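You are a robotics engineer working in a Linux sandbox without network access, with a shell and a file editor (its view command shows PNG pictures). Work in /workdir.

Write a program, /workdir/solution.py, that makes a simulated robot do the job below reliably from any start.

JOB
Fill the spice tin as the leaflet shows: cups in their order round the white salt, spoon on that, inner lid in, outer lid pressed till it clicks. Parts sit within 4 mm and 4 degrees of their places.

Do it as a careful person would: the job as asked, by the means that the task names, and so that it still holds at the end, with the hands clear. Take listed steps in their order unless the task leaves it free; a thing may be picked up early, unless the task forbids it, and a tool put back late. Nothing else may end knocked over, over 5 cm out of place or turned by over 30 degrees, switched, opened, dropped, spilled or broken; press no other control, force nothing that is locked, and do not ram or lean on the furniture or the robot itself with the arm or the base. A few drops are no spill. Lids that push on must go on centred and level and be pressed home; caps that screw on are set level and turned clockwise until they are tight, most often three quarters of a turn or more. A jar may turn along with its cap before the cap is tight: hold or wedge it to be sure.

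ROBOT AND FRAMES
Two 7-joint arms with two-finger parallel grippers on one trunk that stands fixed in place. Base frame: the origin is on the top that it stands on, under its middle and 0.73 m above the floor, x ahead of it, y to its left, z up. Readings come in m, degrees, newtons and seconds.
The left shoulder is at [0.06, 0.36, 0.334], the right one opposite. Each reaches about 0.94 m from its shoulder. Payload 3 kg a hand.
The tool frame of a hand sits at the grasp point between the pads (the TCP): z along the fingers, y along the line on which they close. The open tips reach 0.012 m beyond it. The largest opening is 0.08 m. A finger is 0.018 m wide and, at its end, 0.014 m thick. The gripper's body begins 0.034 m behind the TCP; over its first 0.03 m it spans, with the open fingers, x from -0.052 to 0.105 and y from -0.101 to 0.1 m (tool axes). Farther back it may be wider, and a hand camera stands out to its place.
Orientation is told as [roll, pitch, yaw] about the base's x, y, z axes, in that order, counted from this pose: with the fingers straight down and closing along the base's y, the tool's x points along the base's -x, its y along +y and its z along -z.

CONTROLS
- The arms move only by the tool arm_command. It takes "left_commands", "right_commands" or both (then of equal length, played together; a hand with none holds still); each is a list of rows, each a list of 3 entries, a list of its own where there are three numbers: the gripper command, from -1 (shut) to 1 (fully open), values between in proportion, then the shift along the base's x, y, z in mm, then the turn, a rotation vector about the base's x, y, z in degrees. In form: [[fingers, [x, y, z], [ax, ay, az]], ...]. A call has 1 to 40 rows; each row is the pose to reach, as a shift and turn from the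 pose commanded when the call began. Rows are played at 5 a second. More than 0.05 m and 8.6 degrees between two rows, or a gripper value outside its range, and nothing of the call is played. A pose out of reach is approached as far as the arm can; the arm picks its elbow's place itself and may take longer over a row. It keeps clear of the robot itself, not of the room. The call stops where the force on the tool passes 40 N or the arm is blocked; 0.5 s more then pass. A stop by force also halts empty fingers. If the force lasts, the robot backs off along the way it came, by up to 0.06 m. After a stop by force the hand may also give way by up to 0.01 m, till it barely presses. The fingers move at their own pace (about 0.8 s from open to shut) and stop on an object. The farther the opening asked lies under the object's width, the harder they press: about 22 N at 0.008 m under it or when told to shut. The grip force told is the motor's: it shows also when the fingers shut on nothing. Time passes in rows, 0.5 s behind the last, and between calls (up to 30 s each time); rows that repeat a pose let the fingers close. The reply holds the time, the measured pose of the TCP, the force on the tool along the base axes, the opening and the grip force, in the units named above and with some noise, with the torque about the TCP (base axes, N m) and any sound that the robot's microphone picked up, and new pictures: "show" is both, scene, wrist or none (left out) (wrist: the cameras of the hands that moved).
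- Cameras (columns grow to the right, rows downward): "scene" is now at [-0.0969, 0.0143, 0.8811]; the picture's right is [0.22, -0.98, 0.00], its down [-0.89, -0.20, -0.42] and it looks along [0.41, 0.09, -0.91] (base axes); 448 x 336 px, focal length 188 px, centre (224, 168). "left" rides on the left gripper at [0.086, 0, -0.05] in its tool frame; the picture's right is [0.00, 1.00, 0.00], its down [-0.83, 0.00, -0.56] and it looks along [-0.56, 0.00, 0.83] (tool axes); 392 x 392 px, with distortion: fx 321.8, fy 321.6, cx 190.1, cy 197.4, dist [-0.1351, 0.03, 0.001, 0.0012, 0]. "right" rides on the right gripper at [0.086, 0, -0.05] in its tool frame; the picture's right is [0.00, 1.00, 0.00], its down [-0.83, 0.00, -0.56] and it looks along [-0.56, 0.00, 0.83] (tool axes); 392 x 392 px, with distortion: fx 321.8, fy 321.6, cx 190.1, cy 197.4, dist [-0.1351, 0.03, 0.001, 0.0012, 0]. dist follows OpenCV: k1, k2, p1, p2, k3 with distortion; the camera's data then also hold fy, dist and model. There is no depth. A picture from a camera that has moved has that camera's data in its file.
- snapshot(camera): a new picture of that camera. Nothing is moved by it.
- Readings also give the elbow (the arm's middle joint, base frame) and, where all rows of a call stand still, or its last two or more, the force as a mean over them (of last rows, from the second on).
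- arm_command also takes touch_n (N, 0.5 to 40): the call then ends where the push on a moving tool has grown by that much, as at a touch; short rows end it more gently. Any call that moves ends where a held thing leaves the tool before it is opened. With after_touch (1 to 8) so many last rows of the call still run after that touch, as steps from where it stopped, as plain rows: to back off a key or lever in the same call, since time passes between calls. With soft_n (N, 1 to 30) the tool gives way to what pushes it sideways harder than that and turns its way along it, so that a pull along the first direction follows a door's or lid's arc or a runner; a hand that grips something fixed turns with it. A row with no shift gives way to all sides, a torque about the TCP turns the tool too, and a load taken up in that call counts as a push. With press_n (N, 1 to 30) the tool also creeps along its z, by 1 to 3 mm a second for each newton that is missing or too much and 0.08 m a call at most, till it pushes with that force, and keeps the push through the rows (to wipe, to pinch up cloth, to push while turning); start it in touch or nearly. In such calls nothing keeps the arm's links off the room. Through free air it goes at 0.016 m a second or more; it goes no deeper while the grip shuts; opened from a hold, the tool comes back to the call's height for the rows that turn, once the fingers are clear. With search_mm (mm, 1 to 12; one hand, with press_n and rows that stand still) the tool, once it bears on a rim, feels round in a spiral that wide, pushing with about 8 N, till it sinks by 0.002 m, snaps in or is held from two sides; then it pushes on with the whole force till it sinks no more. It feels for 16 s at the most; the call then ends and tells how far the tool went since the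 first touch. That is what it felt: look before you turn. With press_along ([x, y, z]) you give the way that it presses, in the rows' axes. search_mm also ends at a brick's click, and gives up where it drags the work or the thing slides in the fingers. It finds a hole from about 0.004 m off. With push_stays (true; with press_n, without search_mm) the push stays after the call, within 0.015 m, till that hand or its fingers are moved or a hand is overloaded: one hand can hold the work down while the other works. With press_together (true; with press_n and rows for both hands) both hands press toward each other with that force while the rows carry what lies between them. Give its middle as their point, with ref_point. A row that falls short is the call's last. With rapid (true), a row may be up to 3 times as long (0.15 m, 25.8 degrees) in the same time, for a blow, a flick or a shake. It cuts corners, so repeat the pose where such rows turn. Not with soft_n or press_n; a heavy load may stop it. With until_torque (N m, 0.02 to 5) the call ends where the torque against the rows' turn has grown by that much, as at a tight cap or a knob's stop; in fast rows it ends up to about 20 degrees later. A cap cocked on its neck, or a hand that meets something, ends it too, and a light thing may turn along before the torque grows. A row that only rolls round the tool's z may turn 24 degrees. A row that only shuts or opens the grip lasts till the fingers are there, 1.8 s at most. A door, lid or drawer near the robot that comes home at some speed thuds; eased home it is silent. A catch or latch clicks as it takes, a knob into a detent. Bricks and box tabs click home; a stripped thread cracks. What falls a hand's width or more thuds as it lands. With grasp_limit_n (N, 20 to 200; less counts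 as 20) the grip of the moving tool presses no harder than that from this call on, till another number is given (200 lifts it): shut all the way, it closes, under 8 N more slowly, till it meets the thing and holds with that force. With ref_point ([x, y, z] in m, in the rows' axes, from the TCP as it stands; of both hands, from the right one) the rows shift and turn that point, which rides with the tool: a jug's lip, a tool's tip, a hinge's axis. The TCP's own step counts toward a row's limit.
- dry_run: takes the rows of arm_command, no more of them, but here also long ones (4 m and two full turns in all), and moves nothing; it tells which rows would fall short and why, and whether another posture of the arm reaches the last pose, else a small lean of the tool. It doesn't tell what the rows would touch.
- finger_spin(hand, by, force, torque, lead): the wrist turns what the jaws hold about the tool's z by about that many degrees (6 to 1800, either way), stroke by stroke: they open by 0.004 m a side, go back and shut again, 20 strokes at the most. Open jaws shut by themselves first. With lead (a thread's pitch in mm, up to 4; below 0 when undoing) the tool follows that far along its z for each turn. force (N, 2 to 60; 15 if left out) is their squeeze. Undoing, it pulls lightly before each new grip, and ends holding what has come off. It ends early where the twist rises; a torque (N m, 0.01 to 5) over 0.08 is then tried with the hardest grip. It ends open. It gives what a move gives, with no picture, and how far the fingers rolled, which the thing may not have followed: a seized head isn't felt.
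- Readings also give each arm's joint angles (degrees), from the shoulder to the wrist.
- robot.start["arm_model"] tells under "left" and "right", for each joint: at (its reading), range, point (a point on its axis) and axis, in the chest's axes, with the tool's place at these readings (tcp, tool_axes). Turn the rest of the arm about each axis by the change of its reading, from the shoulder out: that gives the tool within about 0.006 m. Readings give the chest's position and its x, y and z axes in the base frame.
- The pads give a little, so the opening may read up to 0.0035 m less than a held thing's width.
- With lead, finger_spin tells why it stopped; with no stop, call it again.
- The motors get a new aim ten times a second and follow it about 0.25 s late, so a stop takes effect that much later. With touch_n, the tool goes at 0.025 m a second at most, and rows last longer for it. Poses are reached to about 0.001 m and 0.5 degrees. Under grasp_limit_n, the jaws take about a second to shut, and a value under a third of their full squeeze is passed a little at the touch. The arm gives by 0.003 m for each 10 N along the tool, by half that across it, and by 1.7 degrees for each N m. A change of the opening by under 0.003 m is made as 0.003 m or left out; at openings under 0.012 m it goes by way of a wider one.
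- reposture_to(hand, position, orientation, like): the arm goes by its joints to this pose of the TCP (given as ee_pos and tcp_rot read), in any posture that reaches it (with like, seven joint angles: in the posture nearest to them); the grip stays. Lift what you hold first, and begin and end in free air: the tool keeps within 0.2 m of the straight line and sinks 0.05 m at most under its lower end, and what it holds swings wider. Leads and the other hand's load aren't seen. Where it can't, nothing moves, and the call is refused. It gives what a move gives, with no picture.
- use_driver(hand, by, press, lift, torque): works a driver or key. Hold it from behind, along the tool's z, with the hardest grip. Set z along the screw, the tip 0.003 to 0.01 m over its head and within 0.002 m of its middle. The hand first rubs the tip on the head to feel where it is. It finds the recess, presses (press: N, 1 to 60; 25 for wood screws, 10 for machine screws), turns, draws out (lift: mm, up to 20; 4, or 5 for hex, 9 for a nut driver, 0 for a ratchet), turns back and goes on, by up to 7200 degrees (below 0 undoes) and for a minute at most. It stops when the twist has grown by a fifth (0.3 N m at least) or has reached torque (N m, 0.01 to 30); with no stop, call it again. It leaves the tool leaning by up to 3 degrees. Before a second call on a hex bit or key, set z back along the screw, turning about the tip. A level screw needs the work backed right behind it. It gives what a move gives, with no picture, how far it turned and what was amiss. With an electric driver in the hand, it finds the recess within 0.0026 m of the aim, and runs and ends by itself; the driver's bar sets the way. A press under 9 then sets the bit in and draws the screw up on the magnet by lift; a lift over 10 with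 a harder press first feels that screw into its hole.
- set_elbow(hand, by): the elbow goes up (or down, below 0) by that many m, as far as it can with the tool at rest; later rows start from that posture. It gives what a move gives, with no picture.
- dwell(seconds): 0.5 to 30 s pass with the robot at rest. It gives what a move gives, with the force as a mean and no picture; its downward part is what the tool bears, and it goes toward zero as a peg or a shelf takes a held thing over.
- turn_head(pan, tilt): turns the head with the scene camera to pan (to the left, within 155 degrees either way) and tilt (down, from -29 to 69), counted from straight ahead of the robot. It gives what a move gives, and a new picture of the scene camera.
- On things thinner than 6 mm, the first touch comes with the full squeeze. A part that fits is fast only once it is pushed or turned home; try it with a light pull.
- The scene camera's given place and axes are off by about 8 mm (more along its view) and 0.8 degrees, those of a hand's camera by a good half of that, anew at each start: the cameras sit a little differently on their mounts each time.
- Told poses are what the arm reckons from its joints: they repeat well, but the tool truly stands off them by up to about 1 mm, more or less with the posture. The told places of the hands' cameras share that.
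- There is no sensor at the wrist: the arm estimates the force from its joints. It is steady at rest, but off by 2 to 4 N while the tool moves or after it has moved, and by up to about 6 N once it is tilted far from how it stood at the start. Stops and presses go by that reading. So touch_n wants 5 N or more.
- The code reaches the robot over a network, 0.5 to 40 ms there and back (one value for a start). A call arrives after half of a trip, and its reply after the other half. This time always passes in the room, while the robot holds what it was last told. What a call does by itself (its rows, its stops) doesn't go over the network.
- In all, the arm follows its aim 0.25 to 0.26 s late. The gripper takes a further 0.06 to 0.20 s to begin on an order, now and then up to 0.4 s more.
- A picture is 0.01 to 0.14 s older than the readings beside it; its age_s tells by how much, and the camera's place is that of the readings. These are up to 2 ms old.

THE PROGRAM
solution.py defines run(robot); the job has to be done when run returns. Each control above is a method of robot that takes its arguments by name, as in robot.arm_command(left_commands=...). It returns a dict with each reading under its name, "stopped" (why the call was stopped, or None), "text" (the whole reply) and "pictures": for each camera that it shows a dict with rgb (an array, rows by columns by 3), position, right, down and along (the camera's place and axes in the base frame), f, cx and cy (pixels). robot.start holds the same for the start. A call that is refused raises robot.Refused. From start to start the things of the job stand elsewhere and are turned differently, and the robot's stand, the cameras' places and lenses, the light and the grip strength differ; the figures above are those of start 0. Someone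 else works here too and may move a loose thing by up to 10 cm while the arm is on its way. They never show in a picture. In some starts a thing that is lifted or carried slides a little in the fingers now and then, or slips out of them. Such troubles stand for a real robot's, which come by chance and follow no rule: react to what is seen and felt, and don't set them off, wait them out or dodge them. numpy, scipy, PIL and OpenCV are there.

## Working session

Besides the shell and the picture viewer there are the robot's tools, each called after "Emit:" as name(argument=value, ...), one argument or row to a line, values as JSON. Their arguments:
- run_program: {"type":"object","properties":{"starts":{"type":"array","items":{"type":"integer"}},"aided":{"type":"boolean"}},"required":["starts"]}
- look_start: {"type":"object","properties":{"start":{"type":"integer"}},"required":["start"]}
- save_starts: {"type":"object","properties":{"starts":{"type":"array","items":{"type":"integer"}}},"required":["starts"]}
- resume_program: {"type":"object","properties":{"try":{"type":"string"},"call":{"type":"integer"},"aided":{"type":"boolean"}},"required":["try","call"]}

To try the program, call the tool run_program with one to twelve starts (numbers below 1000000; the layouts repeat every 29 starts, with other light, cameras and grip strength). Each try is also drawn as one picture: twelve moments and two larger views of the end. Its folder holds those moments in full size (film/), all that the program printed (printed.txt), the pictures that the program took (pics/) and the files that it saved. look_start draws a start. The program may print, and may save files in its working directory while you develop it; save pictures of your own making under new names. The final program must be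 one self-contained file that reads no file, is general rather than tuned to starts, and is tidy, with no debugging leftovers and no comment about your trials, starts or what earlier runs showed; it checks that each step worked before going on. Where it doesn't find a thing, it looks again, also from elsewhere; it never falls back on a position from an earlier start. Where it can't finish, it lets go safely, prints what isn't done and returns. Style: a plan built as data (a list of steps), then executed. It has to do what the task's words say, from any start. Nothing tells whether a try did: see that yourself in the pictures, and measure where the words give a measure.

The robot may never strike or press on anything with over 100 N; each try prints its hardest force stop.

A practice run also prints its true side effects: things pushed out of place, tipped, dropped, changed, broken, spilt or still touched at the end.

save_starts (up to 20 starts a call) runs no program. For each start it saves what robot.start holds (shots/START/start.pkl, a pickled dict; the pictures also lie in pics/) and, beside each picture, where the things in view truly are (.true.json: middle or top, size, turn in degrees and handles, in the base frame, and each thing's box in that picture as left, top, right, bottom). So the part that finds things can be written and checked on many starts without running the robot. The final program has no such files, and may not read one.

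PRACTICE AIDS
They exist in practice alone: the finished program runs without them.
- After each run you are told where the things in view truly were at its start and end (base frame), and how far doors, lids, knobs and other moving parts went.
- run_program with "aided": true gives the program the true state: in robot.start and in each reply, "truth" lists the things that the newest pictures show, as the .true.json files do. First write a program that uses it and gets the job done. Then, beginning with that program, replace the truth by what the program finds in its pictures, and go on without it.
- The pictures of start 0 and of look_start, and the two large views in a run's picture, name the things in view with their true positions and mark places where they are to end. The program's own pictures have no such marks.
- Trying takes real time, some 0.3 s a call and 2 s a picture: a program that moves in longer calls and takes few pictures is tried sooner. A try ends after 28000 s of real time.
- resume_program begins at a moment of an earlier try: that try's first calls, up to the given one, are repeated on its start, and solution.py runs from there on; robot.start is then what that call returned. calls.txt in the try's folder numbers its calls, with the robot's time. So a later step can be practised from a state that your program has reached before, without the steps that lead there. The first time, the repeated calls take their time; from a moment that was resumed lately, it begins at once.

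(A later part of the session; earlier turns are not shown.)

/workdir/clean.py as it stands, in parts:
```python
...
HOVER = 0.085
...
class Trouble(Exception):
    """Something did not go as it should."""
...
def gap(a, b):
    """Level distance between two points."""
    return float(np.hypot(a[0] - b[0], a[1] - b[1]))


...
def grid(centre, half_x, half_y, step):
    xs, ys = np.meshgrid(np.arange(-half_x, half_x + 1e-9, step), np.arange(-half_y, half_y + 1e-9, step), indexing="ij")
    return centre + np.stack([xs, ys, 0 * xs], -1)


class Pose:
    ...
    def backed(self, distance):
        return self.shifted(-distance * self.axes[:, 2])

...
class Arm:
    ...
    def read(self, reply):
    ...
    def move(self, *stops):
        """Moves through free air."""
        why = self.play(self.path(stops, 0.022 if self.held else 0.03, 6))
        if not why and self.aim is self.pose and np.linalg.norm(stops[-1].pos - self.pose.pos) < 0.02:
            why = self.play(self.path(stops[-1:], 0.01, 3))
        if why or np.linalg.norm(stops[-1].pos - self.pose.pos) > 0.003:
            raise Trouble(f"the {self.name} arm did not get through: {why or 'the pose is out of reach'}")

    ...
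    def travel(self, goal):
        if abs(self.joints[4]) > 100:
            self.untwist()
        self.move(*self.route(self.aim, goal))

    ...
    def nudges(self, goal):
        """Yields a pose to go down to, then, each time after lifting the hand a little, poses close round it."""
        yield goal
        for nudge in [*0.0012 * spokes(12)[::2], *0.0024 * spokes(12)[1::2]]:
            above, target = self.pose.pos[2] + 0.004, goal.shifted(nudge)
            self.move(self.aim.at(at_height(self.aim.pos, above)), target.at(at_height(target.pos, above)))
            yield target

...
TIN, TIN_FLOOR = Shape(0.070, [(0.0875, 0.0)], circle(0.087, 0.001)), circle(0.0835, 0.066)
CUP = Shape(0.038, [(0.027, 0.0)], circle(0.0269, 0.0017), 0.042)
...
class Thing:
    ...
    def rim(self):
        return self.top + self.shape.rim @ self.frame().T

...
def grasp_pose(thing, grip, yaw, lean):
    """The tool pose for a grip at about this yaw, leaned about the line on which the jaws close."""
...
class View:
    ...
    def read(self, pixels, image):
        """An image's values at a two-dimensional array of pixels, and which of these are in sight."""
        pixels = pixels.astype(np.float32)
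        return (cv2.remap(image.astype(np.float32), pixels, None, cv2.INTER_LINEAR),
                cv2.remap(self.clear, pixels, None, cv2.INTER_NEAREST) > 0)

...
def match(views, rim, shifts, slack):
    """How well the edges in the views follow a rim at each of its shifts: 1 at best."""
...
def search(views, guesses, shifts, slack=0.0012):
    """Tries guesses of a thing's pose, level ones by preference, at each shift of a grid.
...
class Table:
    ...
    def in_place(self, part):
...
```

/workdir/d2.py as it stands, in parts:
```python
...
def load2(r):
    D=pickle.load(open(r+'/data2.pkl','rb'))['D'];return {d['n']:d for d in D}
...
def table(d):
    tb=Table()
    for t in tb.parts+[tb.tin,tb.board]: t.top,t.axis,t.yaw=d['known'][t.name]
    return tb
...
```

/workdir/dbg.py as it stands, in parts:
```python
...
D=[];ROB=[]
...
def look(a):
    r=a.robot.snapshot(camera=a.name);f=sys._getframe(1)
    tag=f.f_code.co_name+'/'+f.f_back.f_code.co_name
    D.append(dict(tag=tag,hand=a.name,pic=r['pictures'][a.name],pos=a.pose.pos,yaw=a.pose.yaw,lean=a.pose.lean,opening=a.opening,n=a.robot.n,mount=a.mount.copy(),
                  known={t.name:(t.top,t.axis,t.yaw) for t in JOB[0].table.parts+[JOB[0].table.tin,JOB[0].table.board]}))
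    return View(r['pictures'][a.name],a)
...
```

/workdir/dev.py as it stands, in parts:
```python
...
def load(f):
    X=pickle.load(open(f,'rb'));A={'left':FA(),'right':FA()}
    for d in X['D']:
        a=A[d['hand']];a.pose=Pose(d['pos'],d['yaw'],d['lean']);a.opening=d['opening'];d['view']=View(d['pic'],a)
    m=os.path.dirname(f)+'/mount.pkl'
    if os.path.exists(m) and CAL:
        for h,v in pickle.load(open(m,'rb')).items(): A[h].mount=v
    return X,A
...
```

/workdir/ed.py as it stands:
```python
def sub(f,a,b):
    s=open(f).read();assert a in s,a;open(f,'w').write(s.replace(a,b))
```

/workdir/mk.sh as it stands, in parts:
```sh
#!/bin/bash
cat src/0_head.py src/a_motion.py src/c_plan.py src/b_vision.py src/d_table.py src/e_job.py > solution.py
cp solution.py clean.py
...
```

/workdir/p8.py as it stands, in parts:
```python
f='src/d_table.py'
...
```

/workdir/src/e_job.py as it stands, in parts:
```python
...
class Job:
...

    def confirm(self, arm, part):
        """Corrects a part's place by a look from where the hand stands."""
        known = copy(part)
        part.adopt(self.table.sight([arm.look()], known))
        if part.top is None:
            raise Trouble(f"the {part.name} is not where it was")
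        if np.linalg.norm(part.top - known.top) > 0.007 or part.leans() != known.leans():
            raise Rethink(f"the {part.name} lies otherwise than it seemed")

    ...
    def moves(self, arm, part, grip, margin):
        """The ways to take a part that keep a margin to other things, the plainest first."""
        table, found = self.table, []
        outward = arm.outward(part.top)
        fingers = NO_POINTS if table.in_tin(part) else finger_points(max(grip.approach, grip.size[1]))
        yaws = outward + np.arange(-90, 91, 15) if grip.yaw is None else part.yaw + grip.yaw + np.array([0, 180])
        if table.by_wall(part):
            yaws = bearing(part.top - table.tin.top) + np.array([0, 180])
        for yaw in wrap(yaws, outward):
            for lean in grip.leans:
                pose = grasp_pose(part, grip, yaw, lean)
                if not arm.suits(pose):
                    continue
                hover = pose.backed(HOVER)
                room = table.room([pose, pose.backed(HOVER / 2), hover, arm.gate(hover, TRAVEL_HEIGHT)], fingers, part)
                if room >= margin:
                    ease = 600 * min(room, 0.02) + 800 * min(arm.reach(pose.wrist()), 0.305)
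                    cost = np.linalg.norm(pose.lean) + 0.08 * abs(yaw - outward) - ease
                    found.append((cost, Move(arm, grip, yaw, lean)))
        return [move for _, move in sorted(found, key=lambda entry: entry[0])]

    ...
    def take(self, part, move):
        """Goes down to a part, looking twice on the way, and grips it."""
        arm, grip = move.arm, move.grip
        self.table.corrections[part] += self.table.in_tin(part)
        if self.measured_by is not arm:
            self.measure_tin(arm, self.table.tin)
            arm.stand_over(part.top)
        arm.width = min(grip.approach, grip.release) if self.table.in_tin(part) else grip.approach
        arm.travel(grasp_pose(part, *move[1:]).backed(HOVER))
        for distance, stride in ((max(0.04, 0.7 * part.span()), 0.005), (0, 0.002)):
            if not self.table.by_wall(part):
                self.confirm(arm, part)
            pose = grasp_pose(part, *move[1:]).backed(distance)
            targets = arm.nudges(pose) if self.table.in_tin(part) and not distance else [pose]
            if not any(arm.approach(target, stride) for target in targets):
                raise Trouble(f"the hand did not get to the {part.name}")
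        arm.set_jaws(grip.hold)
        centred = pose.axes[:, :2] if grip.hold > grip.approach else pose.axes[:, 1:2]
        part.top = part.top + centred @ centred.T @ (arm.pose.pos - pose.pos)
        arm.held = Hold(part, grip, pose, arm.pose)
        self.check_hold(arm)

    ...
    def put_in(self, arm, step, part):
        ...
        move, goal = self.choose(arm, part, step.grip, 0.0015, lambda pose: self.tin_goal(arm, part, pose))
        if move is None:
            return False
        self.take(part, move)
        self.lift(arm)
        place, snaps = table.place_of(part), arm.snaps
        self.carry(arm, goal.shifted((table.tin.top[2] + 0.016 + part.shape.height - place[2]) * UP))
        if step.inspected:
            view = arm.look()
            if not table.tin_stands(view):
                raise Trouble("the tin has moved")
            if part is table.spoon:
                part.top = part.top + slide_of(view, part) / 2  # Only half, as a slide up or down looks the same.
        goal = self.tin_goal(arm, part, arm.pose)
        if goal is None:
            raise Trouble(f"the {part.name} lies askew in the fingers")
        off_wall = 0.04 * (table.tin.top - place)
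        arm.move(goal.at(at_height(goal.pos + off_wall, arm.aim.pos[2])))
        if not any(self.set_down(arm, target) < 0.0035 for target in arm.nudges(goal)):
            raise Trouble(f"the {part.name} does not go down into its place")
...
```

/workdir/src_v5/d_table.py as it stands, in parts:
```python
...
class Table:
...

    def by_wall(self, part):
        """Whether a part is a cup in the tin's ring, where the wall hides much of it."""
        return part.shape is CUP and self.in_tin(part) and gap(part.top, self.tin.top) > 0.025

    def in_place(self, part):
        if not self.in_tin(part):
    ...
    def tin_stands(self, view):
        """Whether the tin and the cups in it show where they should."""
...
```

View /tmp/o1.png

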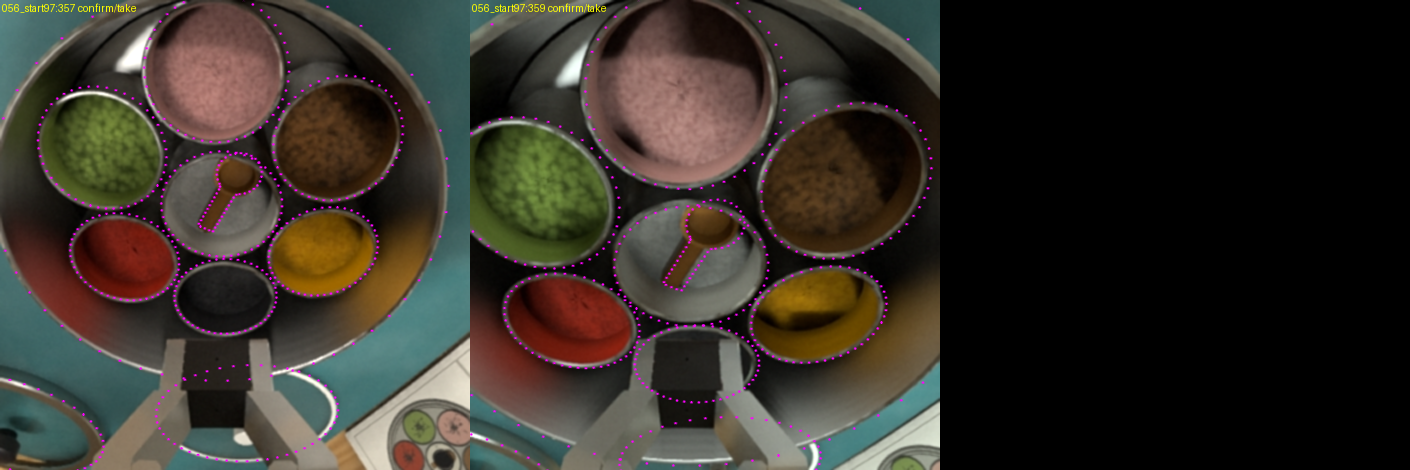

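```bash
cd /workdir; cat > p_tmp.py <<'EOF'
from ed import sub
sub('src/e_job.py','''    def confirm(self, arm, part):
''','''    def check_tin(self, arm):
        """Checks by a look from where the hand stands that the tin is where it was; returns that view."""
        view = arm.look()
        if not self.table.tin_stands(view):
            raise Trouble("the tin has moved")
        return view

    def confirm(self, arm, part):
''')
sub('src/e_job.py','''        """Goes down to a part, looking twice on the way, and grips it."""
        arm, grip = move.arm, move.grip
        self.table.corrections[part] += self.table.in_tin(part)
''','''        """Goes down to a part, looking on the way, and grips it. A cup in the tin shows too poorly for that look."""
        arm, grip, in_tin = move.arm, move.grip, self.table.in_tin(part)
        hidden = in_tin and part.shape is CUP
        self.table.corrections[part] += in_tin
''')
sub('src/e_job.py','''        arm.width = min(grip.approach, grip.release) if self.table.in_tin(part) else grip.approach
        arm.travel(grasp_pose(part, *move[1:]).backed(HOVER))
''','''        arm.width = min(grip.approach, grip.release) if in_tin else grip.approach
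        arm.travel(grasp_pose(part, *move[1:]).backed(HOVER))
        if hidden:
            self.check_tin(arm)
''')
sub('src/e_job.py','''            if not self.table.by_wall(part):
                self.confirm''','''            if not hidden:
                self.confirm''')
sub('src/e_job.py','''arm.nudges(pose) if self.table.in_tin(part) and not distance''','''arm.nudges(pose) if in_tin and not distance''')
sub('src/e_job.py','''            view = arm.look()
            if not table.tin_stands(view):
                raise Trouble("the tin has moved")
            if part is table.spoon:''','''            view = self.check_tin(arm)
            if part is table.spoon:''')
sub('src/e_job.py','''        if table.by_wall(part):
''','''        if part.shape is CUP and table.in_tin(part) and gap(part.top, table.tin.top) > 0.025:
''')
sub('src/d_table.py','''    def by_wall(self, part):
        """Whether a part is a cup in the tin's ring, where the wall hides much of it."""
        return part.shape is CUP and self.in_tin(part) and gap(part.top, self.tin.top) > 0.025

''','')
EOF
python3 p_tmp.py; rm p_tmp.py; ./mk.sh dbg.py; cat d2.py; grep -l "TRIM" runs/0[45]*/log.txt
```

```text
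from dev import *
def load2(r):
    D=pickle.load(open(r+'/data2.pkl','rb'))['D'];return {d['n']:d for d in D}
def view(d):
    a=FA();a.pose=Pose(d['pos'],d['yaw'],d['lean']);a.opening=d['opening'];a.mount=d['mount'];return View(d['pic'],a)
def table(d):
    tb=Table()
    for t in tb.parts+[tb.tin,tb.board]: t.top,t.axis,t.yaw=d['known'][t.name]
    return tb
if __name__=='__main__':
    import sys
    ims=[];tags=[]
    for a in sys.argv[2:]:
        r,ns=a.split(':');D=load2('runs/'+r)
        for n in ns.split(','):
            d=D[int(n)];v=view(d);tb=table(d);ims.append(draw(v,[t for t in tb.parts+[tb.tin] if t.top is not None],k=float(sys.argv[1])));tags.append(f"{r}:{n} {d['tag']}")
    sheet(ims,int(np.ceil(1500/ims[0].shape[1]-.5)),'/tmp/o.png',tags=tags)
runs/045_start74/log.txt
runs/046_start77/log.txt
runs/047_start74/log.txt
runs/048_start79/log.txt
runs/048_start81/log.txt
runs/051_start82/log.txt
runs/051_start91/log.txt
runs/051_start92/log.txt
runs/051_start94/log.txt
runs/056_start100/log.txt
runs/056_start104/log.txt
runs/056_start97/log.txt
```

```bash
cd /workdir; head -20 dev.py; cat > v31.py <<'EOF'
from d2 import *
import glob
for r in sorted(glob.glob('runs/04[5-8]*')+glob.glob('runs/05[16]*')):
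    try: D=load2(r)
    except Exception as e: continue
    for n,d in D.items():
        if d['tag']=='confirm/take' and d['known']['tin'][0] is not None and gap(d['pos'],d['known']['tin'][0])<0.07 and d['pos'][2]>0.12 and d['opening']<0.01:
            v=view(d);tb=table(d)
            shifts = grid(0, 0.012, 0.012, 0.001).reshape(-1, 3)
            rims = [tb.tin.rim(), tb.tin.top + TIN_FLOOR] + [cup.rim() for cup in tb.cups if tb.in_place(cup)]
            scores = sum(match([v], rim[::3], shifts, 0.0008) for rim in rims)
            print(r,n,tb.tin_stands(v),scores.max().round(2),1000*shifts[scores.argmax()])
EOF
python3 v31.py
```

```text
import pickle;exec(open('src/0_head.py').read());exec(open('src/a_motion.py').read());exec(open('src/b_vision.py').read());exec(open('src/c_plan.py').read());exec(open('src/d_table.py').read())
from dv import sheet
np.set_printoptions(precision=2,suppress=True,linewidth=160)
class FA:
    def __init__(s): s.mount=np.zeros(6)
def load(f):
    X=pickle.load(open(f,'rb'));A={'left':FA(),'right':FA()}
    for d in X['D']:
        a=A[d['hand']];a.pose=Pose(d['pos'],d['yaw'],d['lean']);a.opening=d['opening'];d['view']=View(d['pic'],a)
    m=os.path.dirname(f)+'/mount.pkl'
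    if os.path.exists(m) and CAL:
        for h,v in pickle.load(open(m,'rb')).items(): A[h].mount=v
    return X,A
def draw(v,things,im=None,k=1):
    im=np.clip(v.rgb,0,255).astype('u1').copy() if im is None else im
    if k!=1: im=cv2.resize(im,None,fx=k,fy=k,interpolation=cv2.INTER_CUBIC)
    for t in things:
        for p in (v.pixels(t.rim()[::2])+.5)*k-.5: cv2.circle(im,tuple((p*16).astype(int)),10,(255,0,255),-1,cv2.LINE_AA,4)
    return im
SH={'tin':TIN,'spoon':SPOON,'inner lid':INNER_LID,'outer lid':OUTER_LID}
runs/045_start74 49 True 7.44 [0. 0. 0.]
runs/046_start77 49 True 7.15 [0. 0. 0.]
runs/047_start74 49 True 7.46 [ 0. -1.  0.]
runs/048_start79 316 True 7.18 [ 0. -1.  0.]
runs/048_start81 327 True 7.13 [ 1. -1.  0.]
runs/048_start81 346 True 7.11 [ 0. -1.  0.]
runs/048_start82 740 True 5.11 [1. 1. 0.]
runs/051_start82 283 True 7.45 [ 0. -1.  0.]
runs/051_start91 266 True 7.27 [ 1. -1.  0.]
runs/051_start92 319 True 7.17 [0. 0. 0.]
runs/051_start94 246 True 7.26 [0. 0. 0.]
runs/056_start100 446 True 6.44 [1. 0. 0.]
runs/056_start104 374 True 7.03 [-1. -1.  0.]
runs/056_start97 357 True 7.41 [ 0. -1.  0.]
```

Emit:
run_program(
  starts=[109,110,111,112,113,114,115,116,117,118,119,120],
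)

```text
start 109: the program ran to its end; ended at 703 s after 433 calls; force stops 0; side effects: none; picture: runs/057_start109/film.png
truly, at the start (base frame, m): spice tin middle [0.346, 0.08, 0.047], turned -90.0 degrees; salt cup middle [0.389, 0.452, 0.031], turned -171.0 degrees; turmeric cup middle [0.15, 0.041, 0.028], turned -154.0 degrees; nigella cup middle [0.149, 0.177, 0.028], turned -19.0 degrees; chilli cup middle [0.406, 0.227, 0.031], turned 176.0 degrees; rock salt cup middle [0.313, 0.335, 0.031], turned -13.0 degrees; cumin cup middle [0.205, 0.309, 0.031], turned -168.0 degrees; inner lid middle [0.443, -0.112, 0.023], turned -90.0 degrees; glass-topped lid middle [0.234, -0.19, 0.031], turned 175.0 degrees; red towel middle [0.271, 0.578, 0.025], its own corners [[0.364, 0.506, 0.001], [0.257, 0.598, 0.001], [0.221, 0.512, 0.001], [0.352, 0.622, 0.001]], 21% lying open
truly, at the end (base frame, m): spice tin middle [0.346, 0.08, 0.047], turned -90.0 degrees; salt cup middle [0.347, 0.079, 0.035], turned 124.0 degrees; turmeric cup middle [0.404, 0.082, 0.035], turned 130.0 degrees; nigella cup middle [0.375, 0.032, 0.035], turned -70.0 degrees; chilli cup middle [0.318, 0.031, 0.035], turned 137.0 degrees; fennel cup middle [0.29, 0.081, 0.035], turned -166.0 degrees; rock salt cup middle [0.319, 0.129, 0.035], turned -68.0 degrees; cumin cup middle [0.374, 0.129, 0.035], turned 90.0 degrees; spice spoon middle [0.347, 0.082, 0.041], turned -91.0 degrees; inner lid middle [0.348, 0.08, 0.065], turned -83.0 degrees; glass-topped lid middle [0.346, 0.08, 0.091], turned -157.0 degrees; red towel middle [0.271, 0.578, 0.025], its own corners [[0.364, 0.506, 0.001], [0.257, 0.598, 0.001], [0.221, 0.512, 0.001], [0.352, 0.623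, 0.001]], 21% lying open
The tin is filled and closed.

start 110: the program ran to its end; ended at 667 s after 421 calls; force stops 0; side effects: none; picture: runs/057_start110/film.png
truly, at the start (base frame, m): spice tin middle [0.332, 0.003, 0.047], turned 4.0 degrees; salt cup middle [0.511, 0.27, 0.031], turned 118.0 degrees; turmeric cup middle [0.187, 0.147, 0.031], turned 24.0 degrees; nigella cup middle [0.17, 0.286, 0.031], turned 18.0 degrees; chilli cup middle [0.389, 0.144, 0.031], turned 86.0 degrees; fennel cup middle [0.165, 0.0, 0.031], turned -22.0 degrees; rock salt cup middle [0.379, 0.337, 0.031], turned -120.0 degrees; cumin cup middle [0.335, 0.246, 0.031], turned -61.0 degrees; inner lid middle [0.443, -0.212, 0.023], turned -90.0 degrees; glass-topped lid middle [0.235, -0.225, 0.031], turned -84.0 degrees; spice tin leaflet middle [0.646, -0.02, 0.133], turned -90.0 degrees; red towel middle [0.271, 0.478, 0.025], its own corners [[0.364, 0.406, 0.001], [0.257, 0.498, 0.001], [0.221, 0.412, 0.001], [0.352, 0.522, 0.001]], 21% lying open
truly, at the end (base frame, m): spice tin middle [0.333, 0.003, 0.047], turned 4.0 degrees; salt cup middle [0.334, 0.002, 0.035], turned 78.0 degrees; turmeric cup middle [0.39, 0.003, 0.035], turned 32.0 degrees; nigella cup middle [0.362, -0.045, 0.035], turned 22.0 degrees; chilli cup middle [0.305, -0.045, 0.035], turned 44.0 degrees; fennel cup middle [0.277, 0.003, 0.035], turned 7.0 degrees; rock salt cup middle [0.305, 0.052, 0.035], turned -177.0 degrees; cumin cup middle [0.361, 0.052, 0.035], turned -159.0 degrees; spice spoon middle [0.334, 0.004, 0.041], turned -90.0 degrees; inner lid middle [0.333, 0.003, 0.065], turned -87.0 degrees; glass-topped lid middle [0.333, 0.003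, 0.091], turned -63.0 degrees; red towel middle [0.271, 0.478, 0.025], its own corners [[0.364, 0.406, 0.001], [0.257, 0.498, 0.001], [0.221, 0.412, 0.001], [0.352, 0.522, 0.001]], 21% lying open
Trouble: the turmeric is not where it was
The tin is filled and closed.

start 111: the program ran to its end; ended at 689 s after 423 calls; force stops 0; side effects: none; picture: runs/057_start111/film.png
truly, at the start (base frame, m): spice tin middle [0.346, -0.12, 0.047], turned -90.0 degrees; salt cup middle [0.418, 0.223, 0.031], turned 66.0 degrees; turmeric cup middle [0.174, 0.005, 0.031], turned -10.0 degrees; nigella cup middle [0.341, 0.2, 0.031], turned -90.0 degrees; chilli cup middle [0.473, 0.036, 0.031], turned 132.0 degrees; fennel cup middle [0.21, 0.117, 0.031], turned -1.0 degrees; rock salt cup middle [0.453, 0.121, 0.031], turned -22.0 degrees; cumin cup middle [0.168, 0.188, 0.031], turned -8.0 degrees; spice spoon middle [0.251, 0.205, 0.025], turned -90.0 degrees; inner lid middle [0.439, -0.331, 0.023], turned 92.0 degrees; glass-topped lid middle [0.229, -0.495, 0.028], turned 9.0 degrees; spice tin leaflet middle [0.646, -0.12, 0.133], turned -90.0 degrees; teal styling board middle [0.351, -0.12, 0.006], turned -90.0 degrees
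truly, at the end (base frame, m): spice tin middle [0.346, -0.121, 0.047], turned -90.0 degrees; salt cup middle [0.348, -0.121, 0.035], turned 28.0 degrees; turmeric cup middle [0.404, -0.121, 0.035], turned 63.0 degrees; nigella cup middle [0.376, -0.17, 0.035], turned -100.0 degrees; chilli cup middle [0.318, -0.17, 0.035], turned 20.0 degrees; fennel cup middle [0.29, -0.121, 0.035], turned 58.0 degrees; rock salt cup middle [0.319, -0.072, 0.035], turned -50.0 degrees; cumin cup middle [0.375, -0.071, 0.035], turned -72.0 degrees; spice spoon middle [0.347, -0.119, 0.041], turned -90.0 degrees; inner lid middle [0.348, -0.122, 0.065], turned 127.0 degrees; glass-topped lid middle [0.346, -0.121, 0.091], turned 55.0 degrees; red towel middle [0.271, 0.378, 0.025], its own corners [[0.364, 0.306, 0.001], [0.257, 0.398, 0.001], [0.221, 0.312, 0.001], [0.351, 0.423, 0.001]], 21% lying open
Trouble: the nigella is not where it was
The tin is filled and closed.

start 112: the program ran to its end; ended at 642 s after 391 calls; force stops 0; side effects: none; picture: runs/057_start112/film.png
truly, at the start (base frame, m): spice tin middle [0.346, 0.08, 0.047], turned -90.0 degrees; salt cup middle [0.339, 0.326, 0.031], turned 15.0 degrees; turmeric cup middle [0.205, 0.109, 0.031], turned 18.0 degrees; nigella cup middle [0.513, 0.367, 0.031], turned 143.0 degrees; chilli cup middle [0.441, 0.23, 0.031], turned -90.0 degrees; fennel cup middle [0.239, 0.278, 0.031], turned -143.0 degrees; rock salt cup middle [0.431, 0.315, 0.031], turned -90.0 degrees; inner lid middle [0.443, -0.112, 0.023], turned -90.0 degrees; glass-topped lid middle [0.205, -0.193, 0.031], turned -79.0 degrees; spice tin leaflet middle [0.646, 0.08, 0.133], turned -90.0 degrees; red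 towel middle [0.271, 0.578, 0.025], its own corners [[0.364, 0.506, 0.001], [0.257, 0.598, 0.001], [0.221, 0.512, 0.001], [0.352, 0.622, 0.001]], 21% lying open; teal styling board middle [0.351, 0.08, 0.006], turned -90.0 degrees
truly, at the end (base frame, m): spice tin middle [0.346, 0.08, 0.047], turned -90.0 degrees; salt cup middle [0.347, 0.079, 0.035], turned -67.0 degrees; turmeric cup middle [0.404, 0.08, 0.035], turned 48.0 degrees; nigella cup middle [0.375, 0.03, 0.035], turned 81.0 degrees; chilli cup middle [0.319, 0.031, 0.035], turned -131.0 degrees; fennel cup middle [0.29, 0.08, 0.035], turned -74.0 degrees; rock salt cup middle [0.318, 0.128, 0.035], turned -143.0 degrees; cumin cup middle [0.375, 0.129, 0.035], turned 167.0 degrees; spice spoon middle [0.346, 0.082, 0.041], turned -90.0 degrees; inner lid middle [0.347, 0.08, 0.065], turned -83.0 degrees; glass-topped lid middle [0.346, 0.08, 0.091], turned -48.0 degrees; red towel middle [0.271, 0.578, 0.025], its own corners [[0.364, 0.506, 0.001], [0.257, 0.598, 0.001], [0.221, 0.512, 0.001], [0.352, 0.622, 0.001]], 21% lying open; spoon rest middle [0.251, 0.405, 0.016], turned -90.0 degrees
The tin is filled and closed.

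start 113: the program ran to its end; ended at 572 s after 352 calls; force stops 0; side effects: none; picture: runs/057_start113/film.png
truly, at the start (base frame, m): spice tin middle [0.34, -0.003, 0.047], turned -89.0 degrees; salt cup middle [0.423, 0.352, 0.031], turned 99.0 degrees; turmeric cup middle [0.504, 0.297, 0.031], turned 133.0 degrees; nigella cup middle [0.172, 0.241, 0.031], turned 22.0 degrees; chilli cup middle [0.477, 0.083, 0.031], turned 160.0 degrees; fennel cup middle [0.201, 0.016, 0.031], turned 134.0 degrees; rock salt cup middle [0.423, 0.232, 0.031], turned -89.0 degrees; cumin cup middle [0.333, 0.232, 0.031], turned -89.0 degrees; spice spoon middle [0.242, 0.321, 0.025], turned -89.0 degrees; inner lid middle [0.439, -0.194, 0.023], turned -89.0 degrees; glass-topped lid middle [0.222, -0.313, 0.031], turned -9.0 degrees; spice tin leaflet middle [0.65, 0.024, 0.133], turned -90.0 degrees; red towel middle [0.271, 0.478, 0.025], its own corners [[0.364, 0.406, 0.001], [0.257, 0.498, 0.001], [0.221, 0.412, 0.001], [0.352, 0.522, 0.001]], 21% lying open; teal styling board middle [0.345, -0.003, 0.006], turned -89.0 degrees
truly, at the end (base frame, m): spice tin middle [0.341, -0.003, 0.047], turned -89.0 degrees; salt cup middle [0.342, -0.002, 0.035], turned 48.0 degrees; turmeric cup middle [0.399, -0.003, 0.035], turned 141.0 degrees; nigella cup middle [0.371, -0.052, 0.035], turned 22.0 degrees; chilli cup middle [0.313, -0.052, 0.035], turned 44.0 degrees; fennel cup middle [0.285, -0.003, 0.035], turned 171.0 degrees; rock salt cup middle [0.313, 0.045, 0.035], turned -127.0 degrees; cumin cup middle [0.369, 0.046, 0.035], turned 176.0 degrees; spice spoon middle [0.343, -0.002, 0.041], turned -90.0 degrees; inner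 lid middle [0.342, -0.003, 0.065], turned -86.0 degrees; glass-topped lid middle [0.341, -0.003, 0.091], turned 28.0 degrees; red towel middle [0.271, 0.478, 0.025], its own corners [[0.364, 0.406, 0.001], [0.257, 0.498, 0.001], [0.221, 0.412, 0.001], [0.352, 0.522, 0.001]], 21% lying open; spoon rest middle [0.242, 0.321, 0.016], turned -89.0 degrees
The tin is filled and closed.

start 114: the program ran to its end; ended at 608 s after 371 calls; force stops 0; side effects: none; picture: runs/057_start114/film.png
truly, at the start (base frame, m): spice tin middle [0.346, -0.02, 0.047], turned -90.0 degrees; salt cup middle [0.168, 0.153, 0.031], turned -141.0 degrees; turmeric cup middle [0.172, 0.248, 0.031], turned 109.0 degrees; nigella cup middle [0.518, 0.259, 0.031], turned 117.0 degrees; chilli cup middle [0.482, 0.039, 0.031], turned -166.0 degrees; fennel cup middle [0.174, -0.082, 0.031], turned -117.0 degrees; rock salt cup middle [0.424, 0.247, 0.031], turned 11.0 degrees; cumin cup middle [0.424, 0.351, 0.031], turned -150.0 degrees; inner lid middle [0.443, -0.212, 0.023], turned -90.0 degrees; glass-topped lid middle [0.225, -0.248, 0.031], turned -6.0 degrees; spice tin leaflet middle [0.649, -0.037, 0.133], turned -90.0 degrees; teal styling board middle [0.351, -0.02, 0.006], turned -90.0 degrees; red towel middle [0.271, 0.478, 0.025], its own corners [[0.364, 0.406, 0.001], [0.257, 0.498, 0.001], [0.221, 0.412, 0.001], [0.352, 0.522, 0.001]], 21% lying open
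truly, at the end (base frame, m): spice tin middle [0.346, -0.02, 0.047], turned -90.0 degrees; salt cup middle [0.346, -0.019, 0.035], turned -161.0 degrees; turmeric cup middle [0.404, -0.019, 0.035], turned -106.0 degrees; nigella cup middle [0.375, -0.069, 0.035], turned 70.0 degrees; chilli cup middle [0.317, -0.068, 0.035], turned 80.0 degrees; fennel cup middle [0.29, -0.019, 0.035], turned -101.0 degrees; rock salt cup middle [0.318, 0.029, 0.035], turned -31.0 degrees; cumin cup middle [0.374, 0.028, 0.035], turned 92.0 degrees; spice spoon middle [0.346, -0.018, 0.041], turned -90.0 degrees; inner lid middle [0.346, -0.02, 0.065], turned -86.0 degrees; glass-topped lid middle [0.346, -0.02, 0.091], turned 10.0 degrees; red towel middle [0.271, 0.478, 0.025], its own corners [[0.364, 0.406, 0.001], [0.257, 0.498, 0.001], [0.221, 0.412, 0.001], [0.352, 0.522, 0.001]], 21% lying open
The tin is filled and closed.

start 115: the program ran to its end; ended at 695 s after 428 calls; force stops 0; side effects: none; picture: runs/057_start115/film.png
truly, at the start (base frame, m): spice tin middle [0.346, -0.02, 0.047], turned -90.0 degrees; salt cup middle [0.481, 0.32, 0.031], turned 153.0 degrees; turmeric cup middle [0.174, -0.026, 0.031], turned -65.0 degrees; nigella cup middle [0.348, 0.322, 0.031], turned -131.0 degrees; chilli cup middle [0.483, 0.063, 0.031], turned -68.0 degrees; fennel cup middle [0.151, 0.173, 0.028], turned -28.0 degrees; rock salt cup middle [0.426, 0.232, 0.031], turned -62.0 degrees; cumin cup middle [0.179, 0.291, 0.031], turned -92.0 degrees; spice spoon middle [0.251, 0.305, 0.025], turned -90.0 degrees; inner lid middle [0.443, -0.212, 0.023], turned -90.0 degrees; glass-topped lid middle [0.228, -0.331, 0.031], turned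 177.0 degrees; spice tin leaflet middle [0.646, -0.02, 0.133], turned -90.0 degrees; teal styling board middle [0.351, -0.02, 0.006], turned -90.0 degrees
truly, at the end (base frame, m): spice tin middle [0.347, -0.02, 0.047], turned -90.0 degrees; salt cup middle [0.347, -0.02, 0.035], turned 115.0 degrees; turmeric cup middle [0.405, -0.019, 0.035], turned -38.0 degrees; nigella cup middle [0.375, -0.069, 0.035], turned 175.0 degrees; chilli cup middle [0.318, -0.068, 0.035], turned 176.0 degrees; fennel cup middle [0.292, -0.019, 0.035], turned 14.0 degrees; rock salt cup middle [0.319, 0.029, 0.035], turned -103.0 degrees; cumin cup middle [0.374, 0.029, 0.035], turned 148.0 degrees; spice spoon middle [0.346, -0.019, 0.041], turned -91.0 degrees; inner lid middle [0.347, -0.02, 0.065], turned -87.0 degrees; glass-topped lid middle [0.347, -0.02, 0.091], turned -142.0 degrees; red towel middle [0.271, 0.478, 0.025], its own corners [[0.364, 0.406, 0.001], [0.257, 0.498, 0.001], [0.221, 0.412, 0.001], [0.351, 0.523, 0.001]], 21% lying open
Trouble: the salt is not where it was
The tin is filled and closed.

start 116: the program ran to its end; ended at 690 s after 425 calls; force stops 0; side effects: none; picture: runs/057_start116/film.png
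truly, at the start (base frame, m): spice tin middle [0.346, 0.08, 0.047], turned -90.0 degrees; salt cup middle [0.501, 0.394, 0.031], turned 127.0 degrees; turmeric cup middle [0.198, 0.274, 0.031], turned -130.0 degrees; nigella cup middle [0.332, 0.425, 0.031], turned 52.0 degrees; chilli cup middle [0.49, 0.167, 0.031], turned -26.0 degrees; fennel cup middle [0.189, 0.366, 0.031], turned 54.0 degrees; rock salt cup middle [0.191, 0.068, 0.031], turned 35.0 degrees; cumin cup middle [0.341, 0.315, 0.031], turned -90.0 degrees; inner lid middle [0.443, -0.112, 0.023], turned -90.0 degrees; glass-topped lid middle [0.207, -0.162, 0.031], turned -149.0 degrees; red towel middle [0.271, 0.578, 0.025], its own corners [[0.364, 0.506, 0.001], [0.257, 0.598, 0.001], [0.221, 0.512, 0.001], [0.352, 0.622, 0.001]], 21% lying open
truly, at the end (base frame, m): spice tin middle [0.346, 0.08, 0.047], turned -90.0 degrees; salt cup middle [0.348, 0.08, 0.035], turned 79.0 degrees; turmeric cup middle [0.404, 0.08, 0.035], turned -143.0 degrees; nigella cup middle [0.376, 0.031, 0.035], turned -21.0 degrees; chilli cup middle [0.317, 0.031, 0.035], turned -136.0 degrees; fennel cup middle [0.291, 0.08, 0.035], turned 66.0 degrees; rock salt cup middle [0.319, 0.129, 0.035], turned -21.0 degrees; cumin cup middle [0.376, 0.129, 0.035], turned 157.0 degrees; spice spoon middle [0.349, 0.081, 0.041], turned -89.0 degrees; inner lid middle [0.347, 0.08, 0.065], turned -84.0 degrees; glass-topped lid middle [0.346, 0.08, 0.091], turned -120.0 degrees; red towel middle [0.271, 0.578, 0.025], its own corners [[0.364, 0.506, 0.001], [0.257, 0.598, 0.001], [0.221, 0.512, 0.001], [0.352, 0.622, 0.001]], 21% lying open
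Trouble: the rock salt is not where it was
The tin is filled and closed.

start 117: the program ran to its end; ended at 680 s after 422 calls; force stops 0; side effects: none; picture: runs/057_start117/film.png
truly, at the start (base frame, m): spice tin middle [0.346, -0.12, 0.047], turned -90.0 degrees; salt cup middle [0.176, 0.04, 0.031], turned -25.0 degrees; turmeric cup middle [0.146, -0.057, 0.027], turned -114.0 degrees; nigella cup middle [0.513, 0.203, 0.031], turned 75.0 degrees; chilli cup middle [0.332, 0.021, 0.031], turned 78.0 degrees; fennel cup middle [0.251, 0.115, 0.031], turned -90.0 degrees; rock salt cup middle [0.351, 0.129, 0.031], turned 165.0 degrees; cumin cup middle [0.166, 0.166, 0.031], turned -37.0 degrees; inner lid middle [0.443, -0.312, 0.023], turned -90.0 degrees; glass-topped lid middle [0.266, -0.405, 0.031], turned -90.0 degrees; spice tin leaflet middle [0.648, -0.122, 0.133], turned -90.0 degrees; teal styling board middle [0.351, -0.12, 0.006], turned -90.0 degrees
truly, at the end (base frame, m): spice tin middle [0.346, -0.119, 0.047], turned -90.0 degrees; salt cup middle [0.346, -0.12, 0.035], turned -15.0 degrees; turmeric cup middle [0.403, -0.118, 0.035], turned -65.0 degrees; nigella cup middle [0.375, -0.169, 0.035], turned 35.0 degrees; chilli cup middle [0.318, -0.169, 0.035], turned 24.0 degrees; fennel cup middle [0.291, -0.119, 0.035], turned -37.0 degrees; rock salt cup middle [0.318, -0.071, 0.035], turned 157.0 degrees; cumin cup middle [0.373, -0.072, 0.035], turned -94.0 degrees; spice spoon middle [0.344, -0.119, 0.041], turned -91.0 degrees; inner lid middle [0.347, -0.117, 0.065], turned -57.0 degrees; glass-topped lid middle [0.346, -0.119, 0.091], turned -37.0 degrees; red towel middle [0.271,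 0.378, 0.025], its own corners [[0.364, 0.306, 0.001], [0.257, 0.398, 0.001], [0.221, 0.312, 0.001], [0.351, 0.423, 0.001]], 21% lying open
Trouble: the rock salt is not where it was
The tin is filled and closed.

start 118: the program ran to its end; ended at 569 s after 348 calls; force stops 0; side effects: none; picture: runs/057_start118/film.png
truly, at the start (base frame, m): spice tin middle [0.359, -0.139, 0.047], turned -6.0 degrees; salt cup middle [0.177, 0.124, 0.031], turned -169.0 degrees; turmeric cup middle [0.295, 0.064, 0.031], turned -137.0 degrees; nigella cup middle [0.319, 0.185, 0.031], turned 118.0 degrees; chilli cup middle [0.435, 0.011, 0.031], turned -91.0 degrees; fennel cup middle [0.158, 0.026, 0.031], turned 52.0 degrees; rock salt cup middle [0.207, -0.122, 0.031], turned 67.0 degrees; cumin cup middle [0.518, 0.173, 0.031], turned -10.0 degrees; spice spoon middle [0.247, 0.188, 0.025], turned -91.0 degrees; inner lid middle [0.433, -0.331, 0.023], turned -91.0 degrees; glass-topped lid middle [0.255, -0.422, 0.031], turned -91.0 degrees; spice tin leaflet middle [0.647, -0.134, 0.133], turned -90.0 degrees; teal styling board middle [0.343, -0.138, 0.006], turned -91.0 degrees
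truly, at the end (base frame, m): spice tin middle [0.36, -0.139, 0.047], turned -6.0 degrees; salt cup middle [0.36, -0.139, 0.035], turned 151.0 degrees; turmeric cup middle [0.417, -0.138, 0.035], turned -86.0 degrees; nigella cup middle [0.388, -0.189, 0.035], turned 93.0 degrees; chilli cup middle [0.332, -0.188, 0.035], turned -124.0 degrees; fennel cup middle [0.303, -0.139, 0.035], turned 125.0 degrees; rock salt cup middle [0.331, -0.09, 0.035], turned 51.0 degrees; cumin cup middle [0.387, -0.091, 0.035], turned -107.0 degrees; spice spoon middle [0.36, -0.137, 0.041], turned -90.0 degrees; inner lid middle [0.36, -0.137, 0.065], turned -44.0 degrees; glass-topped lid middle [0.36, -0.139, 0.091], turned -36.0 degrees; red towel middle [0.271, 0.378, 0.025], its own corners [[0.364, 0.306, 0.001], [0.257, 0.398, 0.001], [0.221, 0.312, 0.001], [0.351, 0.423, 0.001]], 21% lying open
The tin is filled and closed.

start 119: the program ran to its end; ended at 652 s after 418 calls; force stops 0; side effects: none; picture: runs/057_start119/film.png
truly, at the start (base frame, m): spice tin middle [0.346, 0.08, 0.047], turned -90.0 degrees; salt cup middle [0.459, 0.46, 0.031], turned -41.0 degrees; turmeric cup middle [0.291, 0.314, 0.031], turned 27.0 degrees; nigella cup middle [0.165, 0.283, 0.031], turned 16.0 degrees; chilli cup middle [0.497, 0.15, 0.031], turned -159.0 degrees; fennel cup middle [0.377, 0.48, 0.028], turned 95.0 degrees; rock salt cup middle [0.397, 0.345, 0.031], turned -176.0 degrees; cumin cup middle [0.525, 0.363, 0.031], turned -138.0 degrees; inner lid middle [0.443, -0.112, 0.023], turned -90.0 degrees; glass-topped lid middle [0.204, -0.145, 0.031], turned 94.0 degrees; red towel middle [0.271, 0.578, 0.025], its own corners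 [[0.364, 0.506, 0.001], [0.257, 0.598, 0.001], [0.221, 0.512, 0.001], [0.352, 0.622, 0.001]], 21% lying open
truly, at the end (base frame, m): spice tin middle [0.346, 0.08, 0.047], turned -90.0 degrees; salt cup middle [0.346, 0.079, 0.035], turned -98.0 degrees; turmeric cup middle [0.404, 0.08, 0.035], turned 53.0 degrees; nigella cup middle [0.375, 0.031, 0.035], turned 76.0 degrees; chilli cup middle [0.317, 0.031, 0.035], turned 92.0 degrees; fennel cup middle [0.29, 0.081, 0.035], turned -23.0 degrees; rock salt cup middle [0.318, 0.128, 0.035], turned 127.0 degrees; cumin cup middle [0.374, 0.128, 0.035], turned 102.0 degrees; spice spoon middle [0.346, 0.081, 0.041], turned -90.0 degrees; inner lid middle [0.347, 0.08, 0.065], turned -84.0 degrees; glass-topped lid middle [0.346, 0.08, 0.091], turned 124.0 degrees; red towel middle [0.271, 0.578, 0.025], its own corners [[0.364, 0.506, 0.001], [0.257, 0.598, 0.001], [0.221, 0.512, 0.001], [0.352, 0.622, 0.001]], 21% lying open
Trouble: the fennel lies otherwise than it seemed
The tin is filled and closed.

start 120: the program ran to its end; ended at 626 s after 369 calls; force stops 0; side effects: none; picture: runs/057_start120/film.png
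truly, at the start (base frame, m): spice tin middle [0.308, -0.103, 0.047], turned 87.0 degrees; salt cup middle [0.419, 0.224, 0.031], turned -136.0 degrees; turmeric cup middle [0.205, 0.065, 0.031], turned -67.0 degrees; nigella cup middle [0.514, 0.192, 0.031], turned 174.0 degrees; chilli cup middle [0.501, -0.096, 0.031], turned 18.0 degrees; fennel cup middle [0.148, 0.166, 0.027], turned 14.0 degrees; rock salt cup middle [0.411, 0.116, 0.031], turned -172.0 degrees; cumin cup middle [0.321, 0.154, 0.031], turned -144.0 degrees; spice spoon middle [0.251, 0.205, 0.025], turned -90.0 degrees; inner lid middle [0.443, -0.312, 0.023], turned -90.0 degrees; glass-topped lid middle [0.225, -0.495, 0.028], turned 96.0 degrees; spice tin leaflet middle [0.646, -0.12, 0.133], turned -90.0 degrees; teal styling board middle [0.351, -0.12, 0.006], turned -90.0 degrees; red towel middle [0.271, 0.378, 0.025], its own corners [[0.364, 0.306, 0.001], [0.257, 0.398, 0.001], [0.221, 0.312, 0.001], [0.352, 0.422, 0.001]], 21% lying open
truly, at the end (base frame, m): spice tin middle [0.309, -0.103, 0.047], turned 87.0 degrees; salt cup middle [0.309, -0.104, 0.035], turned -178.0 degrees; turmeric cup middle [0.366, -0.102, 0.035], turned -3.0 degrees; nigella cup middle [0.338, -0.151, 0.035], turned 133.0 degrees; chilli cup middle [0.28, -0.151, 0.035], turned -72.0 degrees; fennel cup middle [0.253, -0.103, 0.035], turned 144.0 degrees; rock salt cup middle [0.281, -0.053, 0.035], turned 162.0 degrees; cumin cup middle [0.336, -0.055, 0.035], turned 135.0 degrees; spice spoon middle [0.308, -0.102, 0.041], turned -90.0 degrees; inner lid middle [0.309, -0.103, 0.065], turned -51.0 degrees; glass-topped lid middle [0.309, -0.103, 0.091], turned 149.0 degrees; red towel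 middle [0.271, 0.378, 0.025], its own corners [[0.364, 0.306, 0.001], [0.257, 0.398, 0.001], [0.221, 0.312, 0.001], [0.352, 0.422, 0.001]], 21% lying open
The tin is filled and closed.
```

Emit:
look_start(
  start=110,
)

```text
time: 0.0
left_ee_pos: [0.4867, 0.4994, 0.3629]
left_tcp_rot: [0.0, 0.1, 0.0]
left_force: [0.0, 0.0, 0.0]
left_ft_torque: [0.0, 0.0, 0.0]
left_opening: 0.0799
left_grip_force: 0.0
left_joint angles: [-16.8, -18.3, -1.2, 133.7, -0.4, 64.7, -17.7]
left_elbow: [0.0388, 0.356, 0.6599]
right_ee_pos: [0.6943, -0.3598, 0.2405]
right_tcp_rot: [0.0, 0.0, 0.0]
right_force: [0.0, 0.0, 0.0]
right_ft_torque: [0.0, 0.0, 0.0]
right_opening: 0.0799
right_grip_force: 0.0
right_joint angles: [0.7, 20.0, -0.7, 105.4, 0.3, 54.6, -0.2]
right_elbow: [0.246, -0.359, 0.6028]
chest position: [0.0, -0.0001, 0.3339]
chest axes: [[1.0, 0.0, 0.0], [0.0, 1.0, 0.0], [0.0, 0.0, 1.0]]
head pan, tilt: [-2.8, 60.7]
pictures: runs/058_start110/pics/000_scene.png, runs/058_start110/pics/000_right.png, runs/058_start110/pics/000_left.png
```

```bash
cd /workdir; ls runs/058_start110/pics/; python3 -c "
from PIL import Image
im=Image.open('runs/058_start110/pics/000_scene.png');print(im.size);im.resize((im.width*3,im.height*3) if im.width<600 else im.size,Image.LANCZOS).save('/tmp/o.png')"; cat runs/058_start110/pics/000_scene.json | head -c 1500
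```

```text
000_left.json
000_left.png
000_right.json
000_right.png
000_scene.json
000_scene.png
(448, 336)
{"position": [-0.0891, -0.0034, 0.8866], "right": [-0.0488, -0.9988, 0.0], "down": [-0.8708, 0.0425, -0.4898], "along": [0.4892, -0.0239, -0.8718], "f": 204.2, "cx": 224.0, "cy": 168.0, "age_s": 0.043}
```

View /tmp/o.png

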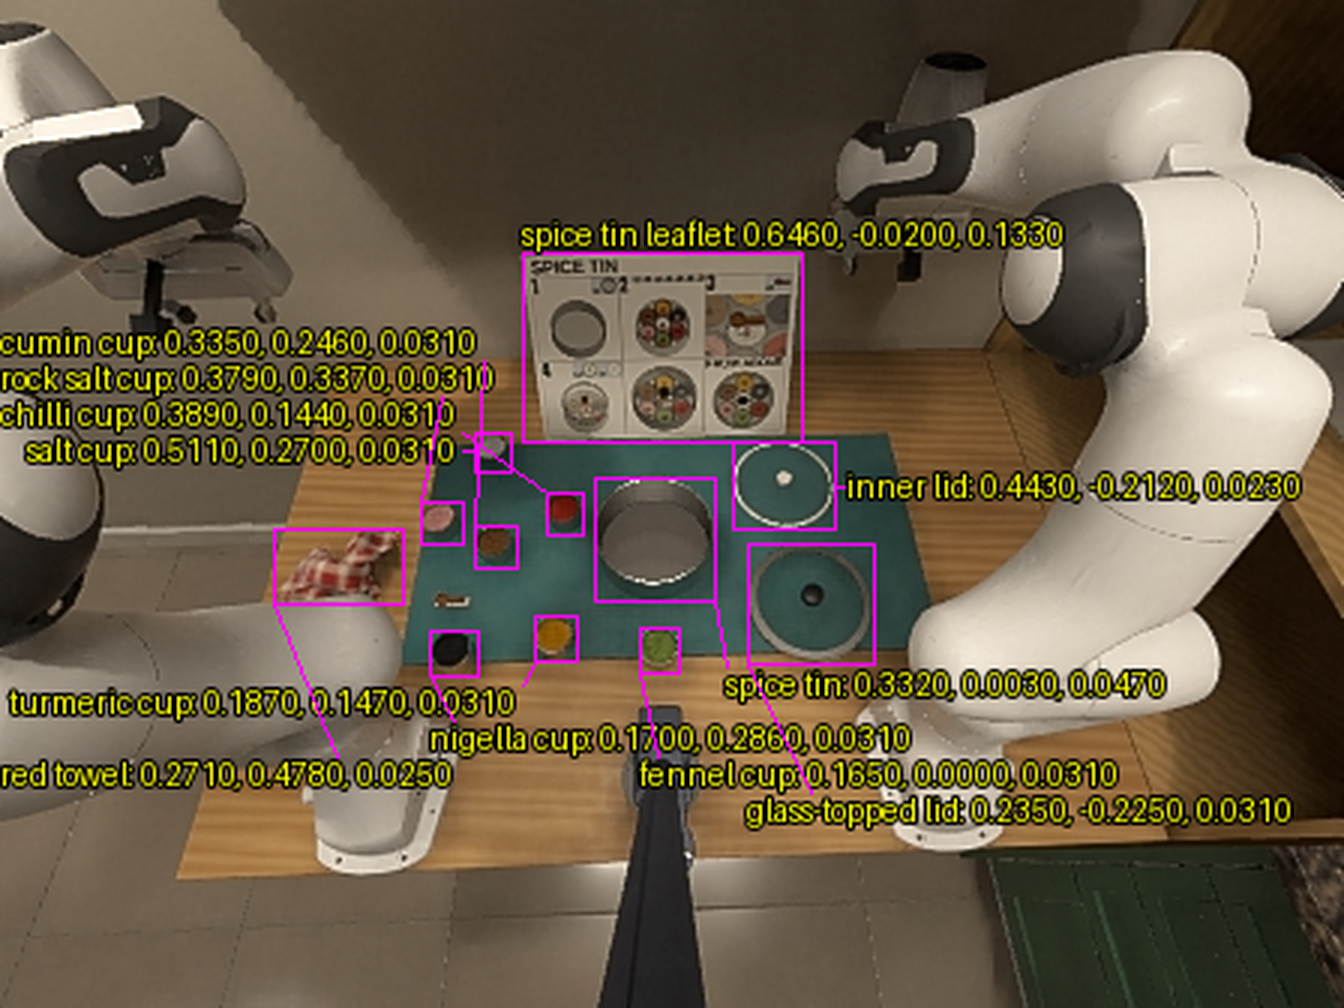

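```bash
cd /workdir; ls shots | tr '\n' ' '; cat > v32.py <<'EOF'
import json,glob,numpy as np,cv2
from PIL import Image
ims=[]
for s in range(29):
    fs=glob.glob(f'runs/05[167]_start*/film')
    c=[f for f in fs if int(f.split('start')[1].split('/')[0])%29==s]
    if not c: print('no',s);continue
    d=c[0].rsplit('/',1)[0]
    p=sorted(glob.glob(d+'/pics/*scene.png'))
    p=[q for q in p if not q.split('/')[-1].startswith('000')][0]
    cam=json.load(open(p[:-4]+'.json'))
    im=np.array(Image.open(p).convert('RGB'))
    import re
    by=float(re.search(r'board \[[\d.]+, ([-\d.]+)',open(d+'/log.txt').read()).group(1))/1000
    u,v=np.meshgrid(np.linspace(.25,-.25,240),np.linspace(1,0,170))
    P=np.stack([0.552+0.188*v,by+u,0.262*v+0.002],-1)-cam['position']
    z=P@cam['along'];px=np.stack([P@cam['right']/z*cam['f']+cam['cx'],P@cam['down']/z*cam['f']+cam['cy']],-1).astype('f4')
    o=cv2.remap(im,px,None,cv2.INTER_CUBIC);cv2.putText(o,str(s),(2,165),0,.5,(255,0,255),1);ims.append(o)
while len(ims)%6: ims.append(0*ims[0])
Image.fromarray(np.vstack([np.hstack(ims[i:i+6]) for i in range(0,len(ims),6)])).save('/tmp/o.png')
EOF
python3 v32.py
```

```text
0 1 10 11 12 13 14 15 16 17 18 19 2 20 21 22 23 24 25 26 27 28 3 4 5 6 7 8 9 
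```

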